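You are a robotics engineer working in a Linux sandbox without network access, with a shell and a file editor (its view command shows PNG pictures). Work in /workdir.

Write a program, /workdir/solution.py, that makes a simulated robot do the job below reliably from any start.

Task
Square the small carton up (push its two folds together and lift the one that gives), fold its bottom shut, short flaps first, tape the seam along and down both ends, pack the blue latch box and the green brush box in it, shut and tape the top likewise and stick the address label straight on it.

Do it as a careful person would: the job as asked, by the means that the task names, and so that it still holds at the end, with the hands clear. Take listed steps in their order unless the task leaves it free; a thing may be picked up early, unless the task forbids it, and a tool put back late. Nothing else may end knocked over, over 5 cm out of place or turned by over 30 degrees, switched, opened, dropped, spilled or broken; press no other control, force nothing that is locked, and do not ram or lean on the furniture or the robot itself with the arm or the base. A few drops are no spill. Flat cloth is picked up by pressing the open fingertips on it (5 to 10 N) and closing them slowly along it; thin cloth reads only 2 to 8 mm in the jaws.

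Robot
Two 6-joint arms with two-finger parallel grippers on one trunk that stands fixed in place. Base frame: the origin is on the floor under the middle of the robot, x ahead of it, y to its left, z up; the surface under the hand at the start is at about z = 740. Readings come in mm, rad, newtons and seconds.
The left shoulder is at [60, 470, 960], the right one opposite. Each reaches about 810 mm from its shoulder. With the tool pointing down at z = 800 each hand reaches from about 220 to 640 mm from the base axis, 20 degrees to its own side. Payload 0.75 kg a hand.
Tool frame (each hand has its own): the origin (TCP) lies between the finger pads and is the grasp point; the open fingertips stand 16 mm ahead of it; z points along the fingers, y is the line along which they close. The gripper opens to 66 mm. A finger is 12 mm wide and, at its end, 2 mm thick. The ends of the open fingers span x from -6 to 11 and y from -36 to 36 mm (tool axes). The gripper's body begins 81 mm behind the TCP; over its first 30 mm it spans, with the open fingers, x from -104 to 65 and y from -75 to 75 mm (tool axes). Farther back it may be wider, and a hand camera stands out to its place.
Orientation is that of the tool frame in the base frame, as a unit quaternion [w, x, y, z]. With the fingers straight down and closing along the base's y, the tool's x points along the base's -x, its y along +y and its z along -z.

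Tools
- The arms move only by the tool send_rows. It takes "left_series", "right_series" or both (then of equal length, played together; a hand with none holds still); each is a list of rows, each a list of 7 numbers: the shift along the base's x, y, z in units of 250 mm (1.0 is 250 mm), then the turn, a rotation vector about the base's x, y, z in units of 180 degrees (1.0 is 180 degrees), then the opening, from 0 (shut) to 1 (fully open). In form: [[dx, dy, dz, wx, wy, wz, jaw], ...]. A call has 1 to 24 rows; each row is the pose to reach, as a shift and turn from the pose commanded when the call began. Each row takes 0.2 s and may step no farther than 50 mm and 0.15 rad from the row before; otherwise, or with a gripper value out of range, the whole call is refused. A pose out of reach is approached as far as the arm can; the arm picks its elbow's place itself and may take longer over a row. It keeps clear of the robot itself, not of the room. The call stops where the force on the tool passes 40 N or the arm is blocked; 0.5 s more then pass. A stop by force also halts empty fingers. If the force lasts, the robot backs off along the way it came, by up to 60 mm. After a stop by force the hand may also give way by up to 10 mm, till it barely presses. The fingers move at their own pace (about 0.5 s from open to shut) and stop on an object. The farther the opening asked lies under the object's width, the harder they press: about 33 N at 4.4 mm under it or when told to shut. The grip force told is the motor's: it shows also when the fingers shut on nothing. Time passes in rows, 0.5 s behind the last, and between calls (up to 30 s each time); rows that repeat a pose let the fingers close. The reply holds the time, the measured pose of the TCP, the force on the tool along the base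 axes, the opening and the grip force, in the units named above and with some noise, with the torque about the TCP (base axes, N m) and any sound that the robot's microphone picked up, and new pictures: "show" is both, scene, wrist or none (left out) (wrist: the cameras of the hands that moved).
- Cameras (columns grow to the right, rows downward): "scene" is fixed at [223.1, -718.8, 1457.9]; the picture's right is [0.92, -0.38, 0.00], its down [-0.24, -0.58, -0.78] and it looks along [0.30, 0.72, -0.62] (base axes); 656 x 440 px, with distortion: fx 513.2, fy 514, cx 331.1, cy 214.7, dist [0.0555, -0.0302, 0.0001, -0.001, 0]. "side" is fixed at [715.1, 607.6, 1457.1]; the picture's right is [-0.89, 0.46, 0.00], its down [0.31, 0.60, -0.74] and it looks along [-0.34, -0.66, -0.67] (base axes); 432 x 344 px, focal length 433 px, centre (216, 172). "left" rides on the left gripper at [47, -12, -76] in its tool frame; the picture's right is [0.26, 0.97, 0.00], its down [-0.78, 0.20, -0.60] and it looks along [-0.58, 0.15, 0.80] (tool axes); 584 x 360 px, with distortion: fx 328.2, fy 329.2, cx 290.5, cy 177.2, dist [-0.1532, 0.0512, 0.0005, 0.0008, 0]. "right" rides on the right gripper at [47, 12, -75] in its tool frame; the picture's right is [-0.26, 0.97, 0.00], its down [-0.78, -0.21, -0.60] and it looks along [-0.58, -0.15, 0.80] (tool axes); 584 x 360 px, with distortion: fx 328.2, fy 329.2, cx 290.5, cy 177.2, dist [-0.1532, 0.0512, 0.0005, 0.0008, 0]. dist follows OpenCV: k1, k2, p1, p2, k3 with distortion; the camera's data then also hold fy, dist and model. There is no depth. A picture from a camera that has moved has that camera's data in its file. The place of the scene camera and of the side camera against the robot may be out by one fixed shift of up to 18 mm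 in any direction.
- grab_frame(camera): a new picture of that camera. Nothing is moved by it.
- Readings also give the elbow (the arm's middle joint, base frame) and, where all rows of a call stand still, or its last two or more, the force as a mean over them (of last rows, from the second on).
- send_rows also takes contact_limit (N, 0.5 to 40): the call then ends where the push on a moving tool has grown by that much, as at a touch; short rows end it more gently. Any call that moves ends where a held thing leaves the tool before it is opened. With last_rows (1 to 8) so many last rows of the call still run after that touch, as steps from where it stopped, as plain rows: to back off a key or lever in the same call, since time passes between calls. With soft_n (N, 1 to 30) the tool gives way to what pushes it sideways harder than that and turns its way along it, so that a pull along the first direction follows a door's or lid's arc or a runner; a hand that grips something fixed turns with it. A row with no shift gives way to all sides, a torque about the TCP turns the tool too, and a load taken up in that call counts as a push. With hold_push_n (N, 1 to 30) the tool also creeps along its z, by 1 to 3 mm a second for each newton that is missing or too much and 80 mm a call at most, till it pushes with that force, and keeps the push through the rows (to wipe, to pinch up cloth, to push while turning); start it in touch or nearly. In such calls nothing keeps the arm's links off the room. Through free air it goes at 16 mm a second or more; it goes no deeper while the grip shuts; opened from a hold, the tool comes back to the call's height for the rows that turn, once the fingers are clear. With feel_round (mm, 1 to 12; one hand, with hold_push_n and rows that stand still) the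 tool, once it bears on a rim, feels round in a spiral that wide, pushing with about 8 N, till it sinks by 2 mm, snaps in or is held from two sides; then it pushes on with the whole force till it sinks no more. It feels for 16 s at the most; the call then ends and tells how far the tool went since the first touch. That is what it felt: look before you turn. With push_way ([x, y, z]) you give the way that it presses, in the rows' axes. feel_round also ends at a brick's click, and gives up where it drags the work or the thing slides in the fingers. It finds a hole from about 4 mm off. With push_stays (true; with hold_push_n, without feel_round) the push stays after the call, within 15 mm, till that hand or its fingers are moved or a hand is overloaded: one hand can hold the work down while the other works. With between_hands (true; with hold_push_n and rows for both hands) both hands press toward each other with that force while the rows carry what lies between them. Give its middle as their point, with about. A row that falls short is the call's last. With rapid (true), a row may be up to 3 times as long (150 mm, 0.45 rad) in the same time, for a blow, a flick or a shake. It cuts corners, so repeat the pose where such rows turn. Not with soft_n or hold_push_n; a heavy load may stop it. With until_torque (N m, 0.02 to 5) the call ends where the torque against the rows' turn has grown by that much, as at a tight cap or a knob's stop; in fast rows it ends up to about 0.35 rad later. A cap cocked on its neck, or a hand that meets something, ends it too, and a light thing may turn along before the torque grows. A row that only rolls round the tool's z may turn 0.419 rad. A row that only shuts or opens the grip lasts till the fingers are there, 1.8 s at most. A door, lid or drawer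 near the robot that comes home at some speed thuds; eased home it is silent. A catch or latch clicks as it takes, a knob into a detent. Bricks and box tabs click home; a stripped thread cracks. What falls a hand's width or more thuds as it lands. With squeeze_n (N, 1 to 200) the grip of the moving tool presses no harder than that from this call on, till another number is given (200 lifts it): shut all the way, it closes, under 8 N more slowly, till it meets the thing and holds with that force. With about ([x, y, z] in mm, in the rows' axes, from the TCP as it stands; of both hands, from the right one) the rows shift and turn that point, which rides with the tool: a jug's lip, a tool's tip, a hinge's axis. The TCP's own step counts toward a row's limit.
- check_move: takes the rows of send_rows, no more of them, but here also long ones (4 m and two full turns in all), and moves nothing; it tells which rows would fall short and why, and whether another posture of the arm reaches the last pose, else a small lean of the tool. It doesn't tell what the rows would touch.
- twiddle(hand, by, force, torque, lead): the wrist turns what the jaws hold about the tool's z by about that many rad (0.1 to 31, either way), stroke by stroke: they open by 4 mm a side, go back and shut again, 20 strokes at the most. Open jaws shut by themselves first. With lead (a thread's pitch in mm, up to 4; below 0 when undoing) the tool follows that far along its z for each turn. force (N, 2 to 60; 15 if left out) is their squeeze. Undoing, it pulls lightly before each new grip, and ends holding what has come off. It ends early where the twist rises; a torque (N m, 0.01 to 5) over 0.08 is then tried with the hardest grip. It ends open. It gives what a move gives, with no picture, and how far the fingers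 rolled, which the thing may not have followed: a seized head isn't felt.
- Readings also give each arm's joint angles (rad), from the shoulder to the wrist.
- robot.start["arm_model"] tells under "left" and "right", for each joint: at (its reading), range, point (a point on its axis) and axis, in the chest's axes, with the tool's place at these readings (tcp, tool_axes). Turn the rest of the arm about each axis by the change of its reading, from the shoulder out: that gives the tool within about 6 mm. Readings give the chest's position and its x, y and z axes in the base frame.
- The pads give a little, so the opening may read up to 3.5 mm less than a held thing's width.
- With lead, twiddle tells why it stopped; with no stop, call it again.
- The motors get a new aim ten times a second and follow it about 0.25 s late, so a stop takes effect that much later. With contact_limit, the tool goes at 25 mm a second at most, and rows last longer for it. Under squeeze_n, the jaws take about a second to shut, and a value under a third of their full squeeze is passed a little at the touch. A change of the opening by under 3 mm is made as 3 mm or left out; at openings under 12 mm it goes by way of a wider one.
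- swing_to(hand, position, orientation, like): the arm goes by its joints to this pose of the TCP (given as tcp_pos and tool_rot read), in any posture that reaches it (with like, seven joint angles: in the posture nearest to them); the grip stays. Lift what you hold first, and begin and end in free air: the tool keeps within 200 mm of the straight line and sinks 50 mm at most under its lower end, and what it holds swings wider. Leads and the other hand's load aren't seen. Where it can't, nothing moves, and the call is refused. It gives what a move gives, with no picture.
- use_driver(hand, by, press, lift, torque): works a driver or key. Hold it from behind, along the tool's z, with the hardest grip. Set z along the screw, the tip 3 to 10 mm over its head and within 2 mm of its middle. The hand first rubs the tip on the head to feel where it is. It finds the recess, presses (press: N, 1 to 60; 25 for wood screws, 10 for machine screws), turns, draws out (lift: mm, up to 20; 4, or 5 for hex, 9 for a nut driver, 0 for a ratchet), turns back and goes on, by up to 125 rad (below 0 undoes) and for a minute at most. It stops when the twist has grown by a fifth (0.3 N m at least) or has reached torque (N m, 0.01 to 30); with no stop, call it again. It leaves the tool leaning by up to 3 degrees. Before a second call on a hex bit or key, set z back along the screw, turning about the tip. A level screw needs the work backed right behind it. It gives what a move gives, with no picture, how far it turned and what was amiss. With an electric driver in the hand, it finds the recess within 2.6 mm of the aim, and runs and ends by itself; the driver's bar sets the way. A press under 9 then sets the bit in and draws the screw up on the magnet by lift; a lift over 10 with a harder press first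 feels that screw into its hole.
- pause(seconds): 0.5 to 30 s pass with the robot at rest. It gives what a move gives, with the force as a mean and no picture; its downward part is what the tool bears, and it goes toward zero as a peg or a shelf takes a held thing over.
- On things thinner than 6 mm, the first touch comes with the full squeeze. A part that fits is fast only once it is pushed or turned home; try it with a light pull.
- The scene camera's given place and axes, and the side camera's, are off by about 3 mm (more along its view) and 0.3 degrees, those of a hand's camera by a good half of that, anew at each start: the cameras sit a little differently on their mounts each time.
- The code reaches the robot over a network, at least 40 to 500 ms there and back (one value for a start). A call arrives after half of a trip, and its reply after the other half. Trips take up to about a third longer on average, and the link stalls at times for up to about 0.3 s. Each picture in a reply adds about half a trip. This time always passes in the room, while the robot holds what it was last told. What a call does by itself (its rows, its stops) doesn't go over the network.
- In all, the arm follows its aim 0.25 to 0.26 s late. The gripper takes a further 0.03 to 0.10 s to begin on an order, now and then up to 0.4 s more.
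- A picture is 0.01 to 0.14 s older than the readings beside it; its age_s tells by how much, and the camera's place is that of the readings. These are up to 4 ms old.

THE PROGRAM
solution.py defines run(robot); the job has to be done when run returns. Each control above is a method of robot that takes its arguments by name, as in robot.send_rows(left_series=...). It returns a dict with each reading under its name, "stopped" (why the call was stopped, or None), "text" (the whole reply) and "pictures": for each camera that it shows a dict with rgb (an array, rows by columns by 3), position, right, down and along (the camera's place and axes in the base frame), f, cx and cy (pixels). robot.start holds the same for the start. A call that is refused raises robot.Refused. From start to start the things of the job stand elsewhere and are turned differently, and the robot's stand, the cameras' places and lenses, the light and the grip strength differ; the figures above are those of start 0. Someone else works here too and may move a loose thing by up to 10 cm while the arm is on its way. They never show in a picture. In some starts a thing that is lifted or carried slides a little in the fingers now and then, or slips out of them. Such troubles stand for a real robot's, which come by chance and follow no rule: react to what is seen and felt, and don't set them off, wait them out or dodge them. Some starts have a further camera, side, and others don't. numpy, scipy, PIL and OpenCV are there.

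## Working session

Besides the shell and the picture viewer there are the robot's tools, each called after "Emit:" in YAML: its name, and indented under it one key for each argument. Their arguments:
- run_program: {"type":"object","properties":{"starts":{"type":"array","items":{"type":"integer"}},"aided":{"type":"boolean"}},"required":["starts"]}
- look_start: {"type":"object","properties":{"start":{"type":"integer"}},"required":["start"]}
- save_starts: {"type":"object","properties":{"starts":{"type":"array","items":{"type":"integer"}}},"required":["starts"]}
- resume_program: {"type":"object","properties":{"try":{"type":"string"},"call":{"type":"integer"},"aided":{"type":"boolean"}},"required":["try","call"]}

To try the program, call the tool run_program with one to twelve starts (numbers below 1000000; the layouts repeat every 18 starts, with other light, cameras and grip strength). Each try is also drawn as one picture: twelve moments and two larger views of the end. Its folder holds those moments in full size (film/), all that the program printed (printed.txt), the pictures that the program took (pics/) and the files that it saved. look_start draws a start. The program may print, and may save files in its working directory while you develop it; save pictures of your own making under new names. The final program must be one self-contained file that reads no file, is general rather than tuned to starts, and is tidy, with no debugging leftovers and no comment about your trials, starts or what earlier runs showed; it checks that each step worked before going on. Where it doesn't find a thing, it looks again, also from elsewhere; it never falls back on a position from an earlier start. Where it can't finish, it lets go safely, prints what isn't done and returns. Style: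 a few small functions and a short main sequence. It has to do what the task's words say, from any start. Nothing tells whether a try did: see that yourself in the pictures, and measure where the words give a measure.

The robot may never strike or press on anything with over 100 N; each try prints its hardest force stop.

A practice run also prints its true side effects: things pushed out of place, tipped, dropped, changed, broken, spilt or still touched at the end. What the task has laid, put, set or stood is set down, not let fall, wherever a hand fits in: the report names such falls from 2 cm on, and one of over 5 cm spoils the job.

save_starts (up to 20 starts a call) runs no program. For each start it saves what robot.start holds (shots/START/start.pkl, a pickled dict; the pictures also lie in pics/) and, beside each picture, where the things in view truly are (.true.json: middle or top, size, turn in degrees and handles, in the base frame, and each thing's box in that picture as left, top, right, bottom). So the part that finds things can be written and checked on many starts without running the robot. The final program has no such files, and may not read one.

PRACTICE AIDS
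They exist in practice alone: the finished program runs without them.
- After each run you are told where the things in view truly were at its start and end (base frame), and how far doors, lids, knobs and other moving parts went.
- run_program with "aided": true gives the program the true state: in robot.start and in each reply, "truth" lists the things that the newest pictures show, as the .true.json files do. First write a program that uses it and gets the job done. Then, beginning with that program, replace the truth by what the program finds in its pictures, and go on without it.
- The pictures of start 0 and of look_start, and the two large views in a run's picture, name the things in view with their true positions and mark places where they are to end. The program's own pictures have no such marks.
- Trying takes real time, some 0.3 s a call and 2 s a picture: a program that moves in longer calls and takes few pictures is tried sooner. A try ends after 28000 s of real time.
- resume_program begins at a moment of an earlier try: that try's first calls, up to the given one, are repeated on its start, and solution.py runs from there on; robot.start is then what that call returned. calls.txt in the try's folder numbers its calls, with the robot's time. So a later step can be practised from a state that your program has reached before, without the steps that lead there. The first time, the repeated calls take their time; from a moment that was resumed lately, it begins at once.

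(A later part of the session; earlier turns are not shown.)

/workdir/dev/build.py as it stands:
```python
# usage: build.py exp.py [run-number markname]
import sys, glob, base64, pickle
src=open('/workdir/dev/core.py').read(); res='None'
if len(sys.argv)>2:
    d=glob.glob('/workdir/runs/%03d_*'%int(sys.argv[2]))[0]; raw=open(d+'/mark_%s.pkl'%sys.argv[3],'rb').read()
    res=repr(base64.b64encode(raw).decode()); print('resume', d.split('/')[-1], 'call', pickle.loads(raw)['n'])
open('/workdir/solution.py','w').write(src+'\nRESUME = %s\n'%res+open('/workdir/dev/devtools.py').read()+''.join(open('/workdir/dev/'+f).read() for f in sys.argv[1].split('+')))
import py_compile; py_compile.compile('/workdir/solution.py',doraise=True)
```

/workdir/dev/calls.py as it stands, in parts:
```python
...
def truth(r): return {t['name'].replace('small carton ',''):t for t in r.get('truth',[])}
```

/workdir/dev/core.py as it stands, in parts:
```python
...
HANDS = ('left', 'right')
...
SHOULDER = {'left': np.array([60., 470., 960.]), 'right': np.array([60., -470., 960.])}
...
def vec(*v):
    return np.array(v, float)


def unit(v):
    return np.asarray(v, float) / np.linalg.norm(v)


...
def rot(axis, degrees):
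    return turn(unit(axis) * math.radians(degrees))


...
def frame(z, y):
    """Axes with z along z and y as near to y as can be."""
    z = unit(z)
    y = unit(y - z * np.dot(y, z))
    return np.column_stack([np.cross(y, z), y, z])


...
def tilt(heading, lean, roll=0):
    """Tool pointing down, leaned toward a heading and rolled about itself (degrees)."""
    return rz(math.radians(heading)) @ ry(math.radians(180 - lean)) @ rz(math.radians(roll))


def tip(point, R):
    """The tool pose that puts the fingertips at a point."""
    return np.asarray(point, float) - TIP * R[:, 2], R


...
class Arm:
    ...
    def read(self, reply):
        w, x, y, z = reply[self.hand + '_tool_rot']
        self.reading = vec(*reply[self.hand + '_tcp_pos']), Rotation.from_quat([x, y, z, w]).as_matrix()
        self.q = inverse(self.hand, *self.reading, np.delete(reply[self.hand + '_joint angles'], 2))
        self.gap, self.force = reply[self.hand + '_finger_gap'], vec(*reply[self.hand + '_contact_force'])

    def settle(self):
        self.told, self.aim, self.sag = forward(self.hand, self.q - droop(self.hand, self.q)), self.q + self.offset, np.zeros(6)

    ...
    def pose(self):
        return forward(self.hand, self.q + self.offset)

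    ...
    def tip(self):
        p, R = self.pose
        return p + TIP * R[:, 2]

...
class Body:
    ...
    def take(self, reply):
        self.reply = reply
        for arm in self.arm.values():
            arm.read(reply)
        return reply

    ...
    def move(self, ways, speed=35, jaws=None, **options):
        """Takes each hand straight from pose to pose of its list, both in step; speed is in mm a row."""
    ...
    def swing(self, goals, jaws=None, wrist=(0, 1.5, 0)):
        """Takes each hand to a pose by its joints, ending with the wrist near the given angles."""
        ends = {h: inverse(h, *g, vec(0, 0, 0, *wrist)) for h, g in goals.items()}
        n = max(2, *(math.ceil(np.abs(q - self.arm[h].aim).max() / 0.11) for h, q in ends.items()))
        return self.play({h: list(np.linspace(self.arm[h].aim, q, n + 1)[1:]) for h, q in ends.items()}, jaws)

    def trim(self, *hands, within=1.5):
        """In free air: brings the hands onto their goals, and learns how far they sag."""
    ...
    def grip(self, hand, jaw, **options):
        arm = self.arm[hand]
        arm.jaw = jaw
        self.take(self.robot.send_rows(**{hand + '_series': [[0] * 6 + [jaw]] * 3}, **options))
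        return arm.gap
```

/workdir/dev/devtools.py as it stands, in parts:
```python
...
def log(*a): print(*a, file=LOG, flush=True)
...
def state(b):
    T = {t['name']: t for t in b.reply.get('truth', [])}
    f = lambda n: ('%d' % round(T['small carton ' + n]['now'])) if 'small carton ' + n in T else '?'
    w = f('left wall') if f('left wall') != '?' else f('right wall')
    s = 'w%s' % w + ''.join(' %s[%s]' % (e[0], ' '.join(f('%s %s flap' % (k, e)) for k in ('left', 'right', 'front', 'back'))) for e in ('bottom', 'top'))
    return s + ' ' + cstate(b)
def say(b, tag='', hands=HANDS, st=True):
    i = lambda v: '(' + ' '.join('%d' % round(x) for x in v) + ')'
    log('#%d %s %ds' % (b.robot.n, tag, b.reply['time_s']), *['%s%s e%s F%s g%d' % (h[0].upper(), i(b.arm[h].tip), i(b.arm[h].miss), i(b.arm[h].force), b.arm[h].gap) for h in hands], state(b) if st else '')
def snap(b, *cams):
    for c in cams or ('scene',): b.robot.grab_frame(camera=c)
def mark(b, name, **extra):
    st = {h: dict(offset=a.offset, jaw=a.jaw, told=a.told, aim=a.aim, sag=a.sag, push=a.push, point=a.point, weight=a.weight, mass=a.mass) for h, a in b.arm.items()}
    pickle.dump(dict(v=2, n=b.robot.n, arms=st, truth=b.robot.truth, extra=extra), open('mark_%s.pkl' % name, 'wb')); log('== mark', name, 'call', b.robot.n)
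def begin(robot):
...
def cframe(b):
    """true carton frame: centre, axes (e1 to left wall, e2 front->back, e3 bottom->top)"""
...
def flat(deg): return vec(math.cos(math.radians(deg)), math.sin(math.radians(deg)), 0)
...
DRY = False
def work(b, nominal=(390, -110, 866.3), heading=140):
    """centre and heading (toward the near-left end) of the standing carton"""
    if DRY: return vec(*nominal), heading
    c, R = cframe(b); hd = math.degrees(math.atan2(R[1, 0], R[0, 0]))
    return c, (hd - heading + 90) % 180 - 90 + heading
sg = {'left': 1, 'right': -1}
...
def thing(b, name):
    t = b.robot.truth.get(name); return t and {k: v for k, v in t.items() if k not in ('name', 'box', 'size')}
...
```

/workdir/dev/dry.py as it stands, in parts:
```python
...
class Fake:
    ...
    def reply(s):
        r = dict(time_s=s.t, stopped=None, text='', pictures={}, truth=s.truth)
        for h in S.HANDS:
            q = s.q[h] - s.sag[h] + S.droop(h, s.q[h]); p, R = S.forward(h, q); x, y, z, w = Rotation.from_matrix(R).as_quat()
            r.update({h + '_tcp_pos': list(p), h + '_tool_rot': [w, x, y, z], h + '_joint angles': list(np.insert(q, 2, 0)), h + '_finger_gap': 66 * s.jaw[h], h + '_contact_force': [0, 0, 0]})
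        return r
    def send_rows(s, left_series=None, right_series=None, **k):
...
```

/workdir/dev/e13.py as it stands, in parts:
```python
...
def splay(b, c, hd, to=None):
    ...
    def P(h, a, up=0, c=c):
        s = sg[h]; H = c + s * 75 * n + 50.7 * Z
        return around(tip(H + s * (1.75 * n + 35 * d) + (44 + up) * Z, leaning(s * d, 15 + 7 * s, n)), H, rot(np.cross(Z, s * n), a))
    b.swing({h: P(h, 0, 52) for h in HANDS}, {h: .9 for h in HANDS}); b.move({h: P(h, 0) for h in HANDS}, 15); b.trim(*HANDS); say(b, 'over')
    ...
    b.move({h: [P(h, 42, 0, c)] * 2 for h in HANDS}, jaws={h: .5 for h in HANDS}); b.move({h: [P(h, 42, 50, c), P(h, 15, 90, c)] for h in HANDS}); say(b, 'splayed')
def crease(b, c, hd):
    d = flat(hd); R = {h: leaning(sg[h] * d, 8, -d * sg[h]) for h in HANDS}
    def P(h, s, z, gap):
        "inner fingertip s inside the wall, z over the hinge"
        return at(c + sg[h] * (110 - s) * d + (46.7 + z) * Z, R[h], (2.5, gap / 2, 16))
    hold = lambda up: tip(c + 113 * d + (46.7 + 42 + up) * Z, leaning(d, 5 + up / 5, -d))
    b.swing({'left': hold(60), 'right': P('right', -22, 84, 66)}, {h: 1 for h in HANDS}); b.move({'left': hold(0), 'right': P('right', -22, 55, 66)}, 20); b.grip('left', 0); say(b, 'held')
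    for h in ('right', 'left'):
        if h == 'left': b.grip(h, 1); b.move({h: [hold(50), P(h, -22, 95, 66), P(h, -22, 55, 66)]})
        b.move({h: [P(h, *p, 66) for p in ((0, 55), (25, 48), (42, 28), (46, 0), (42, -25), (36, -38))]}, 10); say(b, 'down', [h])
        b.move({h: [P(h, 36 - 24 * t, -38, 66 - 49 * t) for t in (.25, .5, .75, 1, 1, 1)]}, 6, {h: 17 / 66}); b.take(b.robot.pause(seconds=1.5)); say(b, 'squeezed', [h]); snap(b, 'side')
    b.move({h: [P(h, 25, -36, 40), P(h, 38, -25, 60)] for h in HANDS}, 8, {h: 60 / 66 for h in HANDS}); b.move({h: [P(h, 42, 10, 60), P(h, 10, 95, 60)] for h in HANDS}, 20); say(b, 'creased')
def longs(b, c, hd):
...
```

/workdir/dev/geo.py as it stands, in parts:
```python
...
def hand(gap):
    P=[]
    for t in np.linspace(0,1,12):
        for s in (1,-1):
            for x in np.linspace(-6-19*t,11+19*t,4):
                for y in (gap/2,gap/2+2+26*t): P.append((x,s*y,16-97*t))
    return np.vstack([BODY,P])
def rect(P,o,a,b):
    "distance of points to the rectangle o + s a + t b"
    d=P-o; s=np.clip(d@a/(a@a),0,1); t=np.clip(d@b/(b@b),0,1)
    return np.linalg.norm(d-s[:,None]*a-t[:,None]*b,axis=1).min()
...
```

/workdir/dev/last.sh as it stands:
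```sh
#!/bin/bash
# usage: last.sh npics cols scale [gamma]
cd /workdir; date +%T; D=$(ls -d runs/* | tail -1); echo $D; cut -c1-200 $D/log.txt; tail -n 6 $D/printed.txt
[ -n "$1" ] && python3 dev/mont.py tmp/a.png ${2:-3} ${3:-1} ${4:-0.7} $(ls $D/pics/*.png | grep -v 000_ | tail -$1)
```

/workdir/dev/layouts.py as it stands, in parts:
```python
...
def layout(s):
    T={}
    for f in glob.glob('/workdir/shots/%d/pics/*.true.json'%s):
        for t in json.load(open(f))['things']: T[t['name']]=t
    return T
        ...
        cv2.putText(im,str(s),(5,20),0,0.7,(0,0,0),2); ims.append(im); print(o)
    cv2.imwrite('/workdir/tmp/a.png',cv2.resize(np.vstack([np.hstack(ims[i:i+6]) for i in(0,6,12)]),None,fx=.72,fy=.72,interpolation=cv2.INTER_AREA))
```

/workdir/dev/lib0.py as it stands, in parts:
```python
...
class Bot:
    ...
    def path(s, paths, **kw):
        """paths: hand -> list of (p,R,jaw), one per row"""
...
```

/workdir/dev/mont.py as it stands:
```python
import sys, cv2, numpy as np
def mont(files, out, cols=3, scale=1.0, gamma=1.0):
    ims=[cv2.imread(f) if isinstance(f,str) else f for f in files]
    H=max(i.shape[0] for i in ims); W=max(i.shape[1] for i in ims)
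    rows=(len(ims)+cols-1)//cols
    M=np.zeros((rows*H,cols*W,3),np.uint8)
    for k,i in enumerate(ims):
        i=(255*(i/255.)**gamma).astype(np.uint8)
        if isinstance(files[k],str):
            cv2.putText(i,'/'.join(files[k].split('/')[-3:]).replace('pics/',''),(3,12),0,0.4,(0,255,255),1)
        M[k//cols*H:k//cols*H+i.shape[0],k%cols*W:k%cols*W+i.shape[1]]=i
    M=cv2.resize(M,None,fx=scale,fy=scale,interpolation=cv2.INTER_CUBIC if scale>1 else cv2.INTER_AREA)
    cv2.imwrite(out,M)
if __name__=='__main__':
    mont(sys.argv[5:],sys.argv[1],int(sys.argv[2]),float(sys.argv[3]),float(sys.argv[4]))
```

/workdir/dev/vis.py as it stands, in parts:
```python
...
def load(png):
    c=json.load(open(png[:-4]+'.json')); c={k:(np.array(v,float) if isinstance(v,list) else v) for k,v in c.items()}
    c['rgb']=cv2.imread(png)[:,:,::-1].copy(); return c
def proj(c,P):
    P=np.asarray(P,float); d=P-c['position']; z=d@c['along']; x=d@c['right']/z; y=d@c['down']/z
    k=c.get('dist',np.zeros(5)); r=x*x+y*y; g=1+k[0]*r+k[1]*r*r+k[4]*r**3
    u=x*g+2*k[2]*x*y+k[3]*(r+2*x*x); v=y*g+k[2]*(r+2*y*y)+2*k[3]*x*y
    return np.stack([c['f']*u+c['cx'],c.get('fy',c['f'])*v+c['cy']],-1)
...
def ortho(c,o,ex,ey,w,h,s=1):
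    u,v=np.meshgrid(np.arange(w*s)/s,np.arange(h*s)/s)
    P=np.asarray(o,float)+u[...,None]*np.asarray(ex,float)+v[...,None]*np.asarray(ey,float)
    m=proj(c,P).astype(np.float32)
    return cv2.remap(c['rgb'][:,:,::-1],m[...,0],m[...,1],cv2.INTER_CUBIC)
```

```bash
cd /workdir; cat > dev/e21.py <<'EOF'
def run(robot):
    b = begin(robot); c, hd = vec(369, -65, 866.3), 136; d, n = flat(hd), flat(hd - 90)
    def tell(tag):
        cc, R = cframe(b) if not DRY else (c, np.eye(3))
        log('#%d' % b.robot.n, tag, '%.1fs' % b.reply['time_s'], cc, R[2], *['a%.1f n%.1f z%.1f F%s' % ((b.arm[h].tip - cc) @ d, (b.arm[h].tip - cc) @ n, b.arm[h].tip[2] - cc[2], b.arm[h].force) for h in HANDS])
    def trial(tag, P, way, jaw, between=False):
        press = lambda f: {h: -sg[h] * f * way for h in HANDS}
        b.move(P(0, 16), 15, {h: jaw for h in HANDS}); b.move(P(0, 1), 4, push=press(14)); tell(tag)
        if between:
            b.take(b.robot.send_rows(**{h + '_series': [[0, 0, k * 4 / 250, 0, 0, 0, jaw] for k in (0, 0, 0, 1, 2, 3, 4, 4)] for h in HANDS}, hold_push_n=14, between_hands=True, about=list(b.left.pose[0] / 2 - b.right.pose[0] / 2))); tell(' between')
            for a in b.arm.values(): a.settle(); a.push = 0 * Z
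        else:
            b.move(P(14, 1), 8); tell(' lifted')
        b.move(P(0, 1), 8); b.move(P(0, 22), 8, push=press(0))
    def end(roll, lean=55):
        return lambda dz, out: {h: tip(c + sg[h] * (116 + out) * d + (dz - 15) * Z, tilt(hd + 90 + 90 * sg[h], 90 - lean, roll)) for h in HANDS}
    trial('shut -x', end(0), d, 0)
    b.move(end(0)(60, 40)); b.swing(end(180)(60, 30)); trial('shut +x', end(180), d, 0); trial('open +x', end(180), d, 1)
    g = unit(113.5 * d + 78.5 * n); k = unit(d + n)
    V = lambda dz, out: {h: tip(c + sg[h] * (113.5 * d + 78.5 * n + (out - 27) * k) + (dz - 15) * Z, tilt(hd - 45 + 90 + 90 * sg[h], 65, 0)) for h in HANDS}
    b.move(end(180)(110, 40)); b.swing(V(120, 70)); b.move(V(0, 50)); trial('vee', V, g, .82); snap(b, 'scene')
    trial('vee between', V, g, .82, True)
EOF
python3 dev/build.py e21.py 37 ready; python3 dev/dry.py | tail -17
```

```text
resume 037_start13 call 165
dry ok: 69 s, calls 198
```

Emit:
resume_program:
  try: "037_start13"
  call: 165
  aided: true

```text
start 13: the program ran to its end; ended at 465 s after 33 calls; force stops 0; side effects: none; picture: runs/038_start13/film.png
truly, at the start (base frame, mm): small carton middle [445.0, -55.0, 742.0], turned -90.0 degrees; blue latch box middle [562.0, 100.0, 760.0], turned -76.0 degrees; small carton inside top [400.0, -55.0, 818.0], turned -90.0 degrees; green brush box middle [321.0, 248.0, 756.0], turned -106.0 degrees; address label middle [550.0, 220.0, 815.0], turned -90.0 degrees; label feeder middle [576.0, 220.0, 777.0], turned -90.0 degrees; small carton back bottom flap middle [356.0, -205.0, 751.0], turned to 0.0 degrees (shut 90.0, open 0.0); small carton front bottom flap middle [356.0, -55.0, 742.0], turned to 0.0 degrees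 (shut 90.0, open 0.0); small carton left bottom flap middle [360.0, -20.0, 748.0], turned to 0.0 degrees (shut 90.0, open 0.0); small carton left wall middle [445.0, -20.0, 748.0], turned to 2.0 degrees (shut 90.0, open 0.0); small carton back wall middle [445.0, -205.0, 751.0], turned to 178.0 degrees (shut 90.0, open 0.0); small carton left top flap middle [530.0, -20.0, 748.0], turned to 0.0 degrees (shut 90.0, open 0.0); small carton back top flap middle [534.0, -205.0, 751.0], turned to 0.0 degrees (shut 90.0, open 0.0); small carton front top flap middle [534.0, -55.0, 742.0], turned to 0.0 degrees (shut 90.0, open 0.0)
truly, at the end (base frame, mm): small carton middle [422.0, -9.0, 866.0], turned 131.0 degrees; blue latch box middle [563.0, 113.0, 760.0], turned -89.0 degrees; small carton inside top [364.0, -60.0, 911.0], turned 131.0 degrees; green brush box middle [321.0, 248.0, 756.0], turned -106.0 degrees; address label middle [550.0, 220.0, 815.0], turned -90.0 degrees; small carton right wall middle [291.0, 23.0, 866.0], turned to 91.1 degrees (shut 90.0, open 0.0); small carton left wall middle [439.0, -145.0, 866.0], turned to 91.1 degrees (shut 90.0, open 0.0); small carton right bottom flap middle [317.0, -5.0, 911.0], turned to 93.7 degrees (shut 90.0, open 0.0); small carton left bottom flap middle [413.0, -117.0, 913.0], turned to 90.8 degrees (shut 90.0, open 0.0); small carton back wall middle [309.0, -113.0, 866.0], turned to 88.9 degrees (shut 90.0, open 0.0); small carton left top flap middle [439.0, -145.0, 782.0], turned to 0.7 degrees (shut 90.0, open 0.0); small carton front bottom flap middle [393.0, -34.0, 917.0], turned to 90.4 degrees (shut 90.0, open 0.0); small carton right top flap middle [291.0, 23.0, 782.0], turned to -0.0 degrees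 (shut 90.0, open 0.0); small carton back bottom flap middle [337.0, -88.0, 917.0], turned to 89.9 degrees (shut 90.0, open 0.0); small carton back top flap middle [309.0, -112.0, 778.0], turned to 1.3 degrees (shut 90.0, open 0.0); small carton front top flap middle [422.0, -9.0, 778.0], turned to -0.2 degrees (shut 90.0, open 0.0)
truly, parts that move: small carton back bottom flap turns from 90 (shut) to 0 (open) degrees: 0 at the start, 0 to 90.1 on the way, 89.9 at the end; small carton front bottom flap turns from 90 (shut) to 0 (open) degrees: 0 at the start, 0 to 90.5 on the way, 90.4 at the end; small carton left bottom flap turns from 90 (shut) to 0 (open) degrees: 0 at the start, 0 to 91.9 on the way, 90.8 at the end; small carton left wall turns from 90 (shut) to 0 (open) degrees: 2 at the start, 2 to 91.3 on the way, 91.1 at the end; small carton back wall turns from 90 (shut) to 0 (open) degrees: 178 at the start, 88.7 to 178 on the way, 88.9 at the end; small carton left top flap turns from 90 (shut) to 0 (open) degrees: 0 at the start, 0 to 0.7 on the way, 0.7 at the end; small carton back top flap turns from 90 (shut) to 0 (open) degrees: 0 at the start, 0 to 1.3 on the way, 1.3 at the end; small carton front top flap turns from 90 (shut) to 0 (open) degrees: 0 at the start, -0.2 to 0.7 on the way, -0.2 at the end
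```

```bash
cd /workdir; sh dev/last.sh
```

```text
22:11:31
runs/038_start13
#167 shut -x 395.3s [368.5 -63.8 866.3] [ 0.  0. -1.] a116.2 n-1.4 z-15.1 F[-10.3  10.2  -0.3] a-116.2 n-1.2 z-18.7 F[12.3 -6.1 -1.2]
#168  lifted 397.1s [369.2 -64.8 866.3] [ 0.  0. -1.] a116.4 n-1.0 z-0.5 F[-8.7  6.2 -0.6] a-115.9 n0.6 z-4.5 F[10.9 -5.3 -1.3]
#175 shut +x 415.4s [371.2 -66.8 866.3] [ 0.  0. -1.] a122.0 n-2.5 z-17.7 F[-12.3  10.8   0.2] a-121.3 n-1.4 z-19.6 F[ 14.2 -11.5  -2. ]
#176  lifted 417.1s [371.2 -66.5 866.3] [ 0.  0. -1.] a121.6 n-3.1 z-2.1 F[-13.2  13.   -1.2] a-121.6 n-1.2 z-4.1 F[15.2 -9.6 -0.5]
#180 open +x 424.4s [369.5 -66.  866.3] [ 0.  0. -1.] a121.3 n-1.1 z-18.3 F[-12.6  14.9  -0.8] a-121.5 n-1.1 z-17.8 F[  7.5 -13.9  -2. ]
#181  lifted 426.1s [370.5 -67.1 866.3] [ 0.  0. -1.] a121.3 n-2.5 z-2.8 F[-13.6  12.   -2.3] a-121.8 n0.4 z-4.8 F[21.3 -8.2  0.1]
#189 vee 447.4s [371.5 -65.2 866.3] [ 0.  0. -1.] a97.1 n57.9 z-12.9 F[-5.1 14.5  1.9] a-95.8 n-60.4 z-15.3 F[  3.6 -12.9  -0.9]
#190  lifted 449.1s [371.4 -65.2 878.3] [ 0.  0. -1.] a96.7 n58.5 z-14.3 F[-1.1 12.9 -3.2] a-95.9 n-60.0 z-13.9 F[  5.8 -14.1  -1.6]
  #192 STOP stopped in row 3 (right hand): the held thing left the tool; the commanded pose is now the measured one
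#195 vee between 457.6s [370.  -66.5 866.3] [ 0.  0. -1.] a97.5 n56.8 z-15.4 F[-5.7 12.8  0.2] a-96.7 n-59.1 z-16.1 F[  4.3 -12.6   0. ]
#196  between 460.7s [371.  -64.7 871.3] [ 0.  0. -1.] a97.4 n55.4 z-19.7 F[-6.5 15.5 -5.6] a-96.9 n-60.2 z-11.4 F[  7.5 -15.7  -4.3]
  #198 STOP stopped in row 4 (left hand): the held thing left the tool; the commanded pose is now the measured one
```

```bash
cd /workdir
cat > dev/tops.py <<'EOF'
import sys; sys.path.insert(0,'/workdir/dev')
from vis import *; from layouts import layout
ims=[]
for s in range(18):
    c=load('/workdir/shots/%d/pics/000_scene.png'%s); k=.3
    im=ortho(c,(950,560,740),(0,-1,0),(-1,0,0),1400,850,k); im=(255*(im/255.)**.6).astype(np.uint8)
    for x in (200,300,400): cv2.line(im,(0,int((950-x)*k)),(8,int((950-x)*k)),(0,0,255),1); cv2.circle(im,(int(560*k),int((950-x)*k)),2,(0,0,255),-1)
    for y in (200,300,400): cv2.circle(im,(int((560-y)*k),int((950-300)*k)),2,(0,0,255),-1)
    cv2.putText(im,str(s),(3,14),0,.5,(0,255,255),1); ims.append(im)
    T=layout(s); print(s,[round(t['foot_top_z'][0]) for t in T.values() if 'foot_top_z' in t][:4], c['position'].round())
ims+=[0*ims[0]]*2
cv2.imwrite('/workdir/tmp/a.png',np.vstack([np.hstack(ims[i:i+4]) for i in range(0,20,4)]))
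EOF
python3 dev/tops.py
```

```text
0 [740, 740, 740, 814] [ 223. -719. 1458.]
1 [740, 740, 740, 814] [ 344. -729. 1375.]
2 [740, 740, 740, 814] [ 175. -861. 1488.]
3 [740, 740, 740, 814] [ 132. -505. 1656.]
4 [740, 740, 740, 814] [ 395. -741. 1618.]
5 [740, 740, 740, 814] [ 279. -576. 1542.]
6 [740, 740, 740, 814] [-287. -678. 1650.]
7 [740, 740, 740, 814] [-221.  277. 1404.]
8 [740, 740, 740, 814] [ 236.  749. 1334.]
9 [740, 740, 814, 740] [ 162. -887. 1872.]
10 [740, 740, 740, 814] [ 368.  455. 1525.]
11 [740, 740, 740, 814] [ 205. -704. 1433.]
12 [740, 740, 740, 814] [  157. -1034.  1621.]
13 [740, 740, 740, 814] [ -39. -882. 2166.]
14 [740, 740, 740, 814] [ 204. -993. 1850.]
15 [740, 740, 740, 814] [ 196. -562. 1556.]
16 [740, 740, 740, 814] [  80.  347. 1626.]
17 [740, 740, 740, 814] [ 396. -740. 1584.]
```

View /workdir/tmp/a.png

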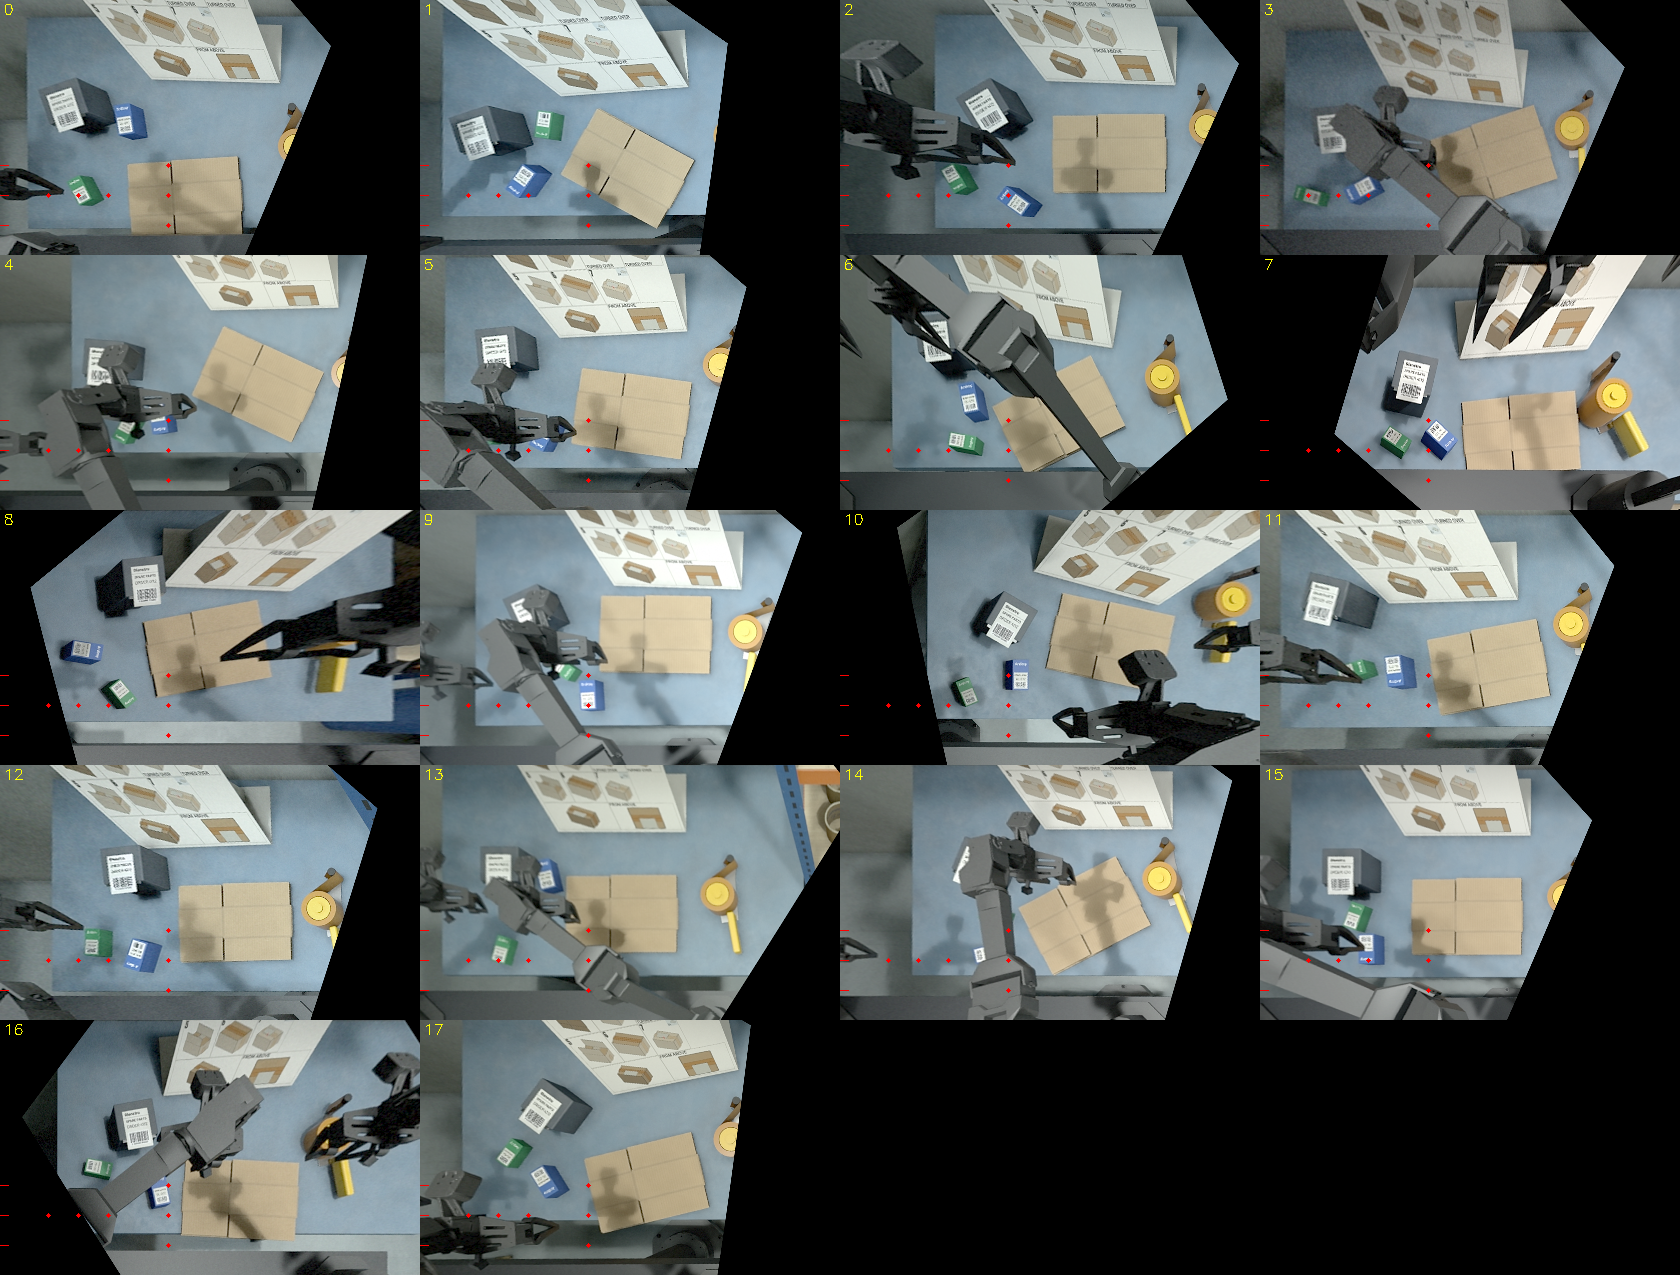

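```bash
cd /workdir
python3 - <<'EOF'
import sys; sys.path.insert(0,'dev')
from geo import *
res=[]
for lean in (0,4,8,12):
  for off in (-15,-10,-5,0,5,10,15,20):
    R=rot(X,-lean)@frame(-Z,X); m=99
    for tipz,gap,a in ((767,52,32),(775,56,-20)):
        P=vec(a,off,tipz)-16*R[:,2]+hand(gap)@R.T
        for k in (1,-1):
            m=min(m,rect(P,vec(-110,k*76.75,745),vec(220,0,0),vec(0,0,100)),rect(P,vec(-110,k*76.75,845),vec(220,0,0),76*vec(0,k*np.sin(.7),np.cos(.7))))
    res.append((round(m-2),lean,off,R[:,0].round(1)))
for r in sorted(res,key=lambda r:-r[0])[:8]: print(r)
EOF
cat > dev/e22.py <<'EOF'
def corner_pose(h, p, hd, yaw, roll, lean, out=0):
    d, n, s, k = flat(hd), flat(hd - 90), sg[h], math.radians(lean); w = unit(d + n)
    R = rot(Z, yaw) @ rot(113.5 * d + 78.5 * n, roll)
    return tip(p + s * R @ (113.5 * d + 78.5 * n + (out - 27) * w), R @ frame(-s * w * math.cos(k) - Z * math.sin(k), s * np.cross(Z, w)))
def turn_over(b, c, hd, way=-1, yaw=15):
    P = lambda z, yaw, roll, lean, out=0: {h: corner_pose(h, vec(c[0], c[1], z), hd, yaw, way * roll, lean, out) for h in HANDS}
    W = lambda pts: {h: [P(*p)[h] for p in pts] for h in HANDS}
    press = lambda yaw, f: {h: -sg[h] * f * flat(hd - 34.7 + yaw) for h in HANDS}
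    b.swing(P(940, 0, 0, 45, 60), {h: .82 for h in HANDS}); b.move(P(844, 0, 0, 30, 45), 20); b.trim(*HANDS); say(b, 'ready')
    b.move(P(844, 0, 0, 30, 2), 6, push=press(0, 14)); say(b, 'clamped')
    b.move(P(870, 0, 0, 30, 2), 8); say(b, 'lifted')
    b.move(W([(955, 0, 0, 10, 0), (955, 0, 90, 0, 0)]), 14); say(b, 'half'); snap(b, 'scene')
    b.move(W([(955, 0, 180, -10, 0), (835, yaw, 180, -35, 2)]), 14, push=press(yaw, 14)); say(b, 'rolled')
    b.move(W([(814, yaw, 180, -35, 2)]), 5); say(b, 'down')
    b.move(W([(816, yaw, 180, -35, 12)]), 6, push=press(yaw, 0)); b.move(W([(816, yaw, 180, -35, 50), (960, yaw, 180, -55, 60)]), 30, {h: 1 for h in HANDS}); snap(b, 'scene'); say(b, 'clear')
def carry(b, c, hd, to, hd2):
    P = lambda c, hd, up: tip(c - 76.75 * flat(hd - 90) + (50.7 + 30 + up) * Z, frame(-Z, -flat(hd - 90)))
    b.swing({'right': P(c, hd, 70)}, {'right': .8}); b.move({'right': P(c, hd, 0)}, 15); b.grip('right', 0); say(b, 'pinched', ['right'])
    b.move({'right': [P(c, hd, 12), P((c + to) / 2, (hd + hd2) / 2, 12), P(to, hd2, 12), P(to, hd2, 0)]}, 15); b.grip('right', .6); say(b, 'carried', ['right']); b.move({'right': P(to, hd2, 70)})
def run(robot):
    b = begin(robot); c, hd = vec(369, -65, 866.3), 136
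    turn_over(b, c, hd); mark(b, 'upright')
    c, hd = work(b, (369, -65, 794.2), 82); to = vec(370, -75, 794.2); c[2] = 794.2
    b.move({'left': tip(vec(330, 220, 980), tilt(-60, 20))})
    carry(b, c, hd, to, 137); snap(b, 'scene'); c, hd = work(b, to, 137); c[2] = 794.2
    splay(b, c, hd); mark(b, 'splayed')
EOF
python3 dev/build.py e13.py+e22.py 36 looked; python3 dev/dry.py v | cut -c1-150
```

```text
(7, 12, -15, array([ 0. ,  1. , -0.2]))
(4, 8, -5, array([ 0. ,  1. , -0.1]))
(2, 8, -10, array([ 0. ,  1. , -0.1]))
(2, 12, -10, array([ 0. ,  1. , -0.2]))
(1, 4, -5, array([ 0. ,  1. , -0.1]))
(0, 0, -10, array([0., 1., 0.]))
(0, 0, 0, array([0., 1., 0.]))
(0, 4, 10, array([ 0. ,  1. , -0.1]))
resume 036_start13 call 161
#162 {} l[ 57  -5 131 -65  27  -1] r[ -4   0 133  77  31  75]
#163 {} l[ 46   1 122   0  36  46] r[  5   3 124  66  46  75]
#164 {} l[ 36   6 114  60  43  89] r[ 14   5 115  56  59  75]
#165 {} l[ 34  24 123 107  48  35] r[ 10  24 122  83  59  39]
#166 {} l[ 40  26 116 110  44  39] r[ 19  25 120  88  57  41]
#167 {} l[ 40  22 116 105  43  45] r[ 19  21 119  85  57  46]
#168 {} l[ 41  16 124 135  54 -64] r[ 14  33 113  99  97 -56]
#170 {} l[  46   13  128  153   49 -157] r[  15   26  105   81   90 -127]
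#171 {'left q4': 25, 'left q6': 18} l[  60   21  124  200   26 -192] r[  21   41   84   56   81 -129]
#172 {'left q4': 25, 'left q6': 17} l[  60   25  124  198   30 -190] r[  21   43   84   56   80 -131]
#173 {'left q4': 23, 'left q6': 15} l[  60   24  127  198   30 -190] r[  18   44   83   54   81 -131]
#174 {'left q4': 180, 'left q6': 172, 'left platform': 1, 'left jump': 70, 'left singular': 1} l[  60   -3  116  354   33 -347] r[  18   26   73   35 
#176 {'left q4': 198, 'left q6': 212} l[  37  -11  115  372   57 -387]
#177 {} r[ 60  23  74   2  80 -20]
#178 {} r[ 60  26  82   2  69 -20]
#179 {} r[ 60  26  82   2  69 -20]
#180 {} r[ 52  18  97   2  63 -83]
#181 {} r[ 52  18  97   2  63 -83]
#182 {} r[ 52  13  90   2  75 -83]
#184 {'left q4': 191, 'left q6': 205} l[  43    4   99  243   59 -249] r[ 49  13  91   5  75 -25]
#185 {'left q4': 63, 'left q6': 68} l[  49   17   83  115   60 -111] r[46 13 91  8 75 33]
#186 {'hands<35': 17} l[54 28 70 -2 61 13] r[44 13 91 11 75 86]
#187 {} l[54 30 76 -3 52 15] r[44 16 96 11 66 84]
#188 {} l[54 30 76 -3 52 15] r[44 16 96 11 66 84]
#189 {'right jump': 24, 'right singular': 1} l[ 27  49  79  88  77 -46] r[ 39  22 156 167  74 -87]
#191 {'right jump': 16, 'right singular': 1} l[ 35  34  83  59  55 -31] r[ 42  -3 140  93  11  -4]
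#192 {'right singular': 1} l[ 35  34  83  59  55 -31] r[ 42  -3 140  93  11  -4]
#193 {'right singular': 0, 'right jump': 9} l[44 24 70 18 62  0] r[ 43  -4 109  13  59  82]
dry ok: 90 s, calls 193
```

```bash
cd /workdir; sed -i 's/way=-1, yaw=15/way=-1, yaw=-10/; s/(369, -65, 794.2), 82/(369, -65, 794.2), 57/' dev/e22.py; sed -i 's/leaning(s \* d, 15 + 7 \* s, n)/leaning(s * d, 22, n)/' dev/e13.py
cat >> dev/e22.py <<'EOF'
    c, hd = work(b, to, 137); c[2] = 794.2; b.move({'right': tip(vec(380, -300, 1000), tilt(40, 10))})
    for name, a in (('green brush box', -32), ('blue latch box', 20)): pack(b, name, c, hd, a)
    mark(b, 'packed')
    crease(b, c, hd); mark(b, 'creased'); longs(b, c, hd); snap(b, 'scene'); mark(b, 'longs')
def pack(b, name, c, hd, a):
    t = b.robot.truth[name]; p = vec(*t['centre']); half = t['size'][2] / 2; d, n = flat(hd), flat(hd - 90)
    x = flat(t['yaw'] + (90 if t['size'][1] > t['size'][0] else 0)); x *= np.sign(x @ (SHOULDER['left'] - p))
    H = lambda p, x: tip(p + (half - 14) * Z, frame(-Z * math.cos(.21) - x * math.sin(.21), np.cross(-Z, x)))
    b.swing({'left': H(p + 110 * Z, x)}, {'left': 1}); snap(b, 'left'); b.move({'left': H(p + 40 * Z, x)}, 25); b.trim('left'); b.move({'left': H(p, x)}, 12); b.grip('left', 0); say(b, 'grip', ['left'], 0)
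    to = vec(c[0], c[1], 747 + half) + a * d - 13 * n
    b.move({'left': [H(p + 190 * Z, x), H(to + 190 * Z, n), H(to + 110 * Z, n)]}, 25); b.trim('left'); say(b, 'over', ['left'], 0); log(thing(b, name))
    b.move({'left': [H(to + 15 * Z, n)]}, 15); b.move({'left': H(to, n)}, 5); say(b, 'down', ['left']); snap(b, 'scene'); b.grip('left', (b.left.gap + 7) / 66); b.move({'left': H(to + 170 * Z, n)}, 20); snap(b, 'scene')
    t = b.robot.truth[name]; log(name, np.array([d, n, Z]) @ (vec(*t['centre']) - c), t['yaw'], state(b))
EOF
python3 dev/build.py e13.py+e22.py 36 looked; python3 dev/dry.py v | cut -c1-150 | tail -n +9
```

```text
resume 036_start13 call 161
#171 {} l[  42   26  115  115   34 -138] r[  20   25  118   76   58 -136]
#172 {} l[  42   29  115  119   35 -144] r[  20   28  118   78   57 -140]
#173 {} l[  40   28  117  119   35 -145] r[  17   28  118   76   58 -140]
#174 {'left jump': 3} l[ 40   4 106  34  44 -57] r[ 18   3 108  40  67 -98]
#176 {} l[ 37 -11 115  12  57 -27]
#177 {} r[61 30 62  2 85  5]
#178 {} r[61 33 71  2 74  5]
#179 {} r[61 33 71  2 74  5]
#180 {} r[ 52  18  97   2  63 -83]
#181 {} r[ 52  18  97   2  63 -83]
#182 {} r[ 52  13  90   2  75 -83]
#184 {} l[47 11 90  4 59 -5] r[44 15 91 15 76  2]
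#185 {} l[54 28 70 -2 61 13] r[37 15 91 25 77 75]
#186 {} l[54 30 76 -3 52 15] r[37 18 96 26 69 72]
#187 {} l[54 30 76 -3 52 15] r[37 18 96 26 69 72]
#188 {} l[ 27  49  79  88  77 -46] r[ 25  24 151 138  73 -80]
#190 {} l[ 35  34  83  59  55 -31] r[ 31   2 137  86  32  -5]
#191 {} l[ 35  34  83  59  55 -31] r[ 31   2 137  86  32  -5]
#192 {'right jump': 2} l[44 24 70 18 62  0] r[ 34  -2 108  30  64  66]
#193 {} r[ 26  -7 106   5  70 -13]
#194 {} l[ 42  -1 126  -5  44  32]
#196 {} l[ 42  10 130  -8  30  36]
#197 {} l[ 42  17 131 -13  22  41]
#198 {} l[ 42  17 131 -13  22  41]
#199 {} l[ 50  16  86   7  67 -20]
#200 {'left reach>595': 10} l[ 55  62  18  15  96 -76]
#201 {'left reach>595': 10, 'left q2': 2} l[ 55  71  18  15  88 -78]
#202 {'left reach>595': 10, 'left q2': 3} l[ 55  72  18  15  87 -78]
#204 {'left reach>595': 10, 'left q2': 2} l[ 55  72  18  15  87 -78]
#205 {'left reach>595': 10} l[ 55  57  18  15 101 -75]
#207 {'left reach>595': 10} l[37 54 33 -4 84 38]
#209 {} l[37 56 42 -5 73 40]
#210 {} l[37 59 43 -5 68 40]
#211 {} l[37 59 43 -5 68 40]
#212 {'left reach>595': 10} l[ 45  44  33   6  90 -14]
#213 {'left reach>595': 10} l[ 57  61  18  15  98 -75]
#214 {'left reach>595': 8} l[ 57  65  27  15  84 -78]
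#215 {'left reach>595': 5} l[ 57  66  28  15  83 -78]
#217 {'left reach>595': 5} l[ 57  66  28  15  83 -78]
#218 {'left reach>595': 10} l[ 57  55  18  15 103 -74]
#220 {'left reach>595': 7} l[ 65  21  80  -4  64 -65] r[ 30  34  60  10  86 -16]
#221 {} l[ 63  31  72   1  71 -69] r[ 30  35  63  10  81 -17]
#222 {} l[ 63  31  72   1  71 -69]
#223 {} r[ 36  39  75  11  65 -13]
#224 {} r[ 36  39  75  11  65 -13]
#227 {} l[ 63  31  72   1  71 -69]
#228 {} l[ 67  20  89   0  63 -65]
#229 {} l[ 64  37  79   0  56 -67]
#230 {} l[ 64  37  79   0  56 -67]
#233 {} l[ 64  37  77   0  58 -68] r[ 37  38  75  11  66 -13]
#234 {} l[ 65  24  75   0  73 -67] r[ 33  32  62  10  86 -13]
#235 {} l[47 28 73 26 65 25] r[ 32   4 103  36  66  40]
#236 {} l[ 31  30  72  48  58 104] r[ 30 -18 137  57  49  86]
#237 {} l[36 35 81 57 45 93] r[ 33   3 137  78  38  60]
#238 {} l[ 46  34  80  52  39 105] r[ 36  12 117  67  39  77]
#239 {} l[48 38 81 58 34 99] r[ 37  21 115  75  37  67]
#242 {} l[ 44  28  74  44  49 115] r[ 36   1 115  56  47  92]
dry ok: 197 s, calls 243
```

```bash
cd /workdir; python3 - <<'EOF'
s=open('dev/e22.py').read()
s=s.replace("to = vec(370, -75, 794.2)","to = vec(350, -10, 794.2)").replace("(('green brush box', -32), ('blue latch box', 20))","(('green brush box', 32), ('blue latch box', -20))")
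s=s.replace("crease(b, c, hd); mark(b, 'creased')","to = vec(372, -65, 794.2); crease(b, c, hd, to); c = to; mark(b, 'creased')")
s=s.replace("x *= np.sign(x @ (SHOULDER['left'] - p))","x *= np.sign(x @ (SHOULDER['left'] - p + 200 * X))")
open('dev/e22.py','w').write(s)
s=open('dev/e13.py').read()
s=s.replace("def crease(b, c, hd):","def crease(b, c, hd, to=None):")
s=s.replace("""    b.swing({'left': hold(60), 'right': P('right', -22, 84, 66)}, {h: 1 for h in HANDS}); b.move({'left': hold(0), 'right': P('right', -22, 55, 66)}, 20); b.grip('left', 0); say(b, 'held')
""","""    b.swing({'left': hold(60)}, {'left': 1}); b.move({'left': hold(0)}, 20); b.grip('left', 0); say(b, 'held')
    if to is not None: c = to; b.move({'left': hold(0)}, 8); say(b, 'slid')
    b.swing({'right': P('right', -22, 95, 66)}, {'right': 1}); b.move({'right': P('right', -22, 55, 66)}, 20)
""")
open('dev/e13.py','w').write(s)
EOF
python3 dev/build.py e13.py+e22.py 36 looked; python3 dev/dry.py | cut -c1-150
```

```text
resume 036_start13 call 161
#174 {'left jump': 3} l[ 40   4 106  34  44 -57] r[ 18   3 108  40  67 -98]
#188 {'right jump': 2} l[ 21  43  93  86  80 -55] r[ 43  24 147 155  69 -80]
#192 {'right jump': 7} l[40 13 89 21 57 -7] r[ 44   3 102  28  61  76]
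#207 {'left reach>595': 1} l[37 54 33 -4 84 38]
#212 {'left reach>595': 10} l[ 44  40  41   7  86 -16]
#213 {'left reach>595': 10} l[ 54  50  39  15  88 -80]
#218 {'left reach>595': 10} l[ 54  54  19  15 104 -76]
#220 {'left reach>595': 6} l[ 64   8  98  -4  58 -65]
#242 {'hands<35': 0} l[47 37 83 60 35 97] r[ 38  22 113  74  36  69]
dry ok: 204 s, calls 246
```

Emit:
resume_program:
  try: "036_start13"
  call: 161
  aided: true

```text
start 13: the program ran to its end; ended at 611 s after 95 calls; force stops 14, the hardest at 57 N; side effects: spares carton back top is still touched; picture: runs/039_start13/film.png
truly, at the start (base frame, mm): small carton middle [445.0, -55.0, 742.0], turned -90.0 degrees; blue latch box middle [562.0, 100.0, 760.0], turned -76.0 degrees; small carton inside top [400.0, -55.0, 818.0], turned -90.0 degrees; green brush box middle [321.0, 248.0, 756.0], turned -106.0 degrees; address label middle [550.0, 220.0, 815.0], turned -90.0 degrees; label feeder middle [576.0, 220.0, 777.0], turned -90.0 degrees; small carton back bottom flap middle [356.0, -205.0, 751.0], turned to 0.0 degrees (shut 90.0, open 0.0); small carton front bottom flap middle [356.0, -55.0, 742.0], turned to 0.0 degrees (shut 90.0, open 0.0); small carton left bottom flap middle [360.0, -20.0, 748.0], turned to 0.0 degrees (shut 90.0, open 0.0); small carton left wall middle [445.0, -20.0, 748.0], turned to 2.0 degrees (shut 90.0, open 0.0); small carton back wall middle [445.0, -205.0, 751.0], turned to 178.0 degrees (shut 90.0, open 0.0); small carton left top flap middle [530.0, -20.0, 748.0], turned to 0.0 degrees (shut 90.0, open 0.0); small carton back top flap middle [534.0, -205.0, 751.0], turned to 0.0 degrees (shut 90.0, open 0.0); small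 carton front top flap middle [534.0, -55.0, 742.0], turned to 0.0 degrees (shut 90.0, open 0.0)
truly, at the end (base frame, mm): small carton middle [325.0, -95.0, 771.0], turned 159.0 degrees; blue latch box middle [570.0, 97.0, 760.0], turned -88.0 degrees; small carton inside top [354.0, -19.0, 807.0], turned 159.0 degrees; green brush box middle [498.0, 123.0, 756.0], turned 152.0 degrees; address label middle [550.0, 220.0, 815.0], turned -90.0 degrees; small carton back top flap middle [338.0, -78.0, 948.0], turned to -1.1 degrees (shut 90.0, open 0.0); small carton back wall middle [364.0, -12.0, 895.0], turned to 87.6 degrees (shut 90.0, open 0.0); small carton left top flap middle [425.0, -157.0, 884.0], turned to -0.4 degrees (shut 90.0, open 0.0); small carton back bottom flap middle [370.0, 5.0, 834.0], turned to 89.4 degrees (shut 90.0, open 0.0); small carton right top flap middle [222.0, -80.0, 883.0], turned to 10.2 degrees (shut 90.0, open 0.0); small carton front top flap middle [300.0, -161.0, 825.0], turned to 0.9 degrees (shut 90.0, open 0.0); small carton left bottom flap middle [427.0, -44.0, 807.0], turned to 89.8 degrees (shut 90.0, open 0.0); small carton left wall middle [449.0, -93.0, 833.0], turned to 92.4 degrees (shut 90.0, open 0.0); small carton right bottom flap middle [288.0, 7.0, 804.0], turned to 90.6 degrees (shut 90.0, open 0.0); small carton right wall middle [240.0, -14.0, 833.0], turned to 92.4 degrees (shut 90.0, open 0.0); small carton front bottom flap middle [348.0, -36.0, 772.0], turned to 90.1 degrees (shut 90.0, open 0.0)
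truly, parts that move: small carton back bottom flap turns from 90 (shut) to 0 (open) degrees: 0 at the start, 0 to 90.1 on the way, 89.4 at the end; small carton front bottom flap turns from 90 (shut) to 0 (open) degrees: 0 at the start, 0 to 90.5 on the way, 90.1 at the end; small carton left bottom flap turns from 90 (shut) to 0 (open) degrees: 0 at the start, 0 to 91.9 on the way, 89.8 at the end; small carton left wall turns from 90 (shut) to 0 (open) degrees: 2 at the start, 2 to 92.5 on the way, 92.4 at the end; small carton back wall turns from 90 (shut) to 0 (open) degrees: 178 at the start, 87.5 to 178 on the way, 87.6 at the end; small carton left top flap turns from 90 (shut) to 0 (open) degrees: 0 at the start, -1.2 to 1.6 on the way, -0.4 at the end; small carton back top flap turns from 90 (shut) to 0 (open) degrees: 0 at the start, -1.1 to 3 on the way, -1.1 at the end; small carton front top flap turns from 90 (shut) to 0 (open) degrees: 0 at the start, -1.1 to 2.4 on the way, 0.9 at the end
```

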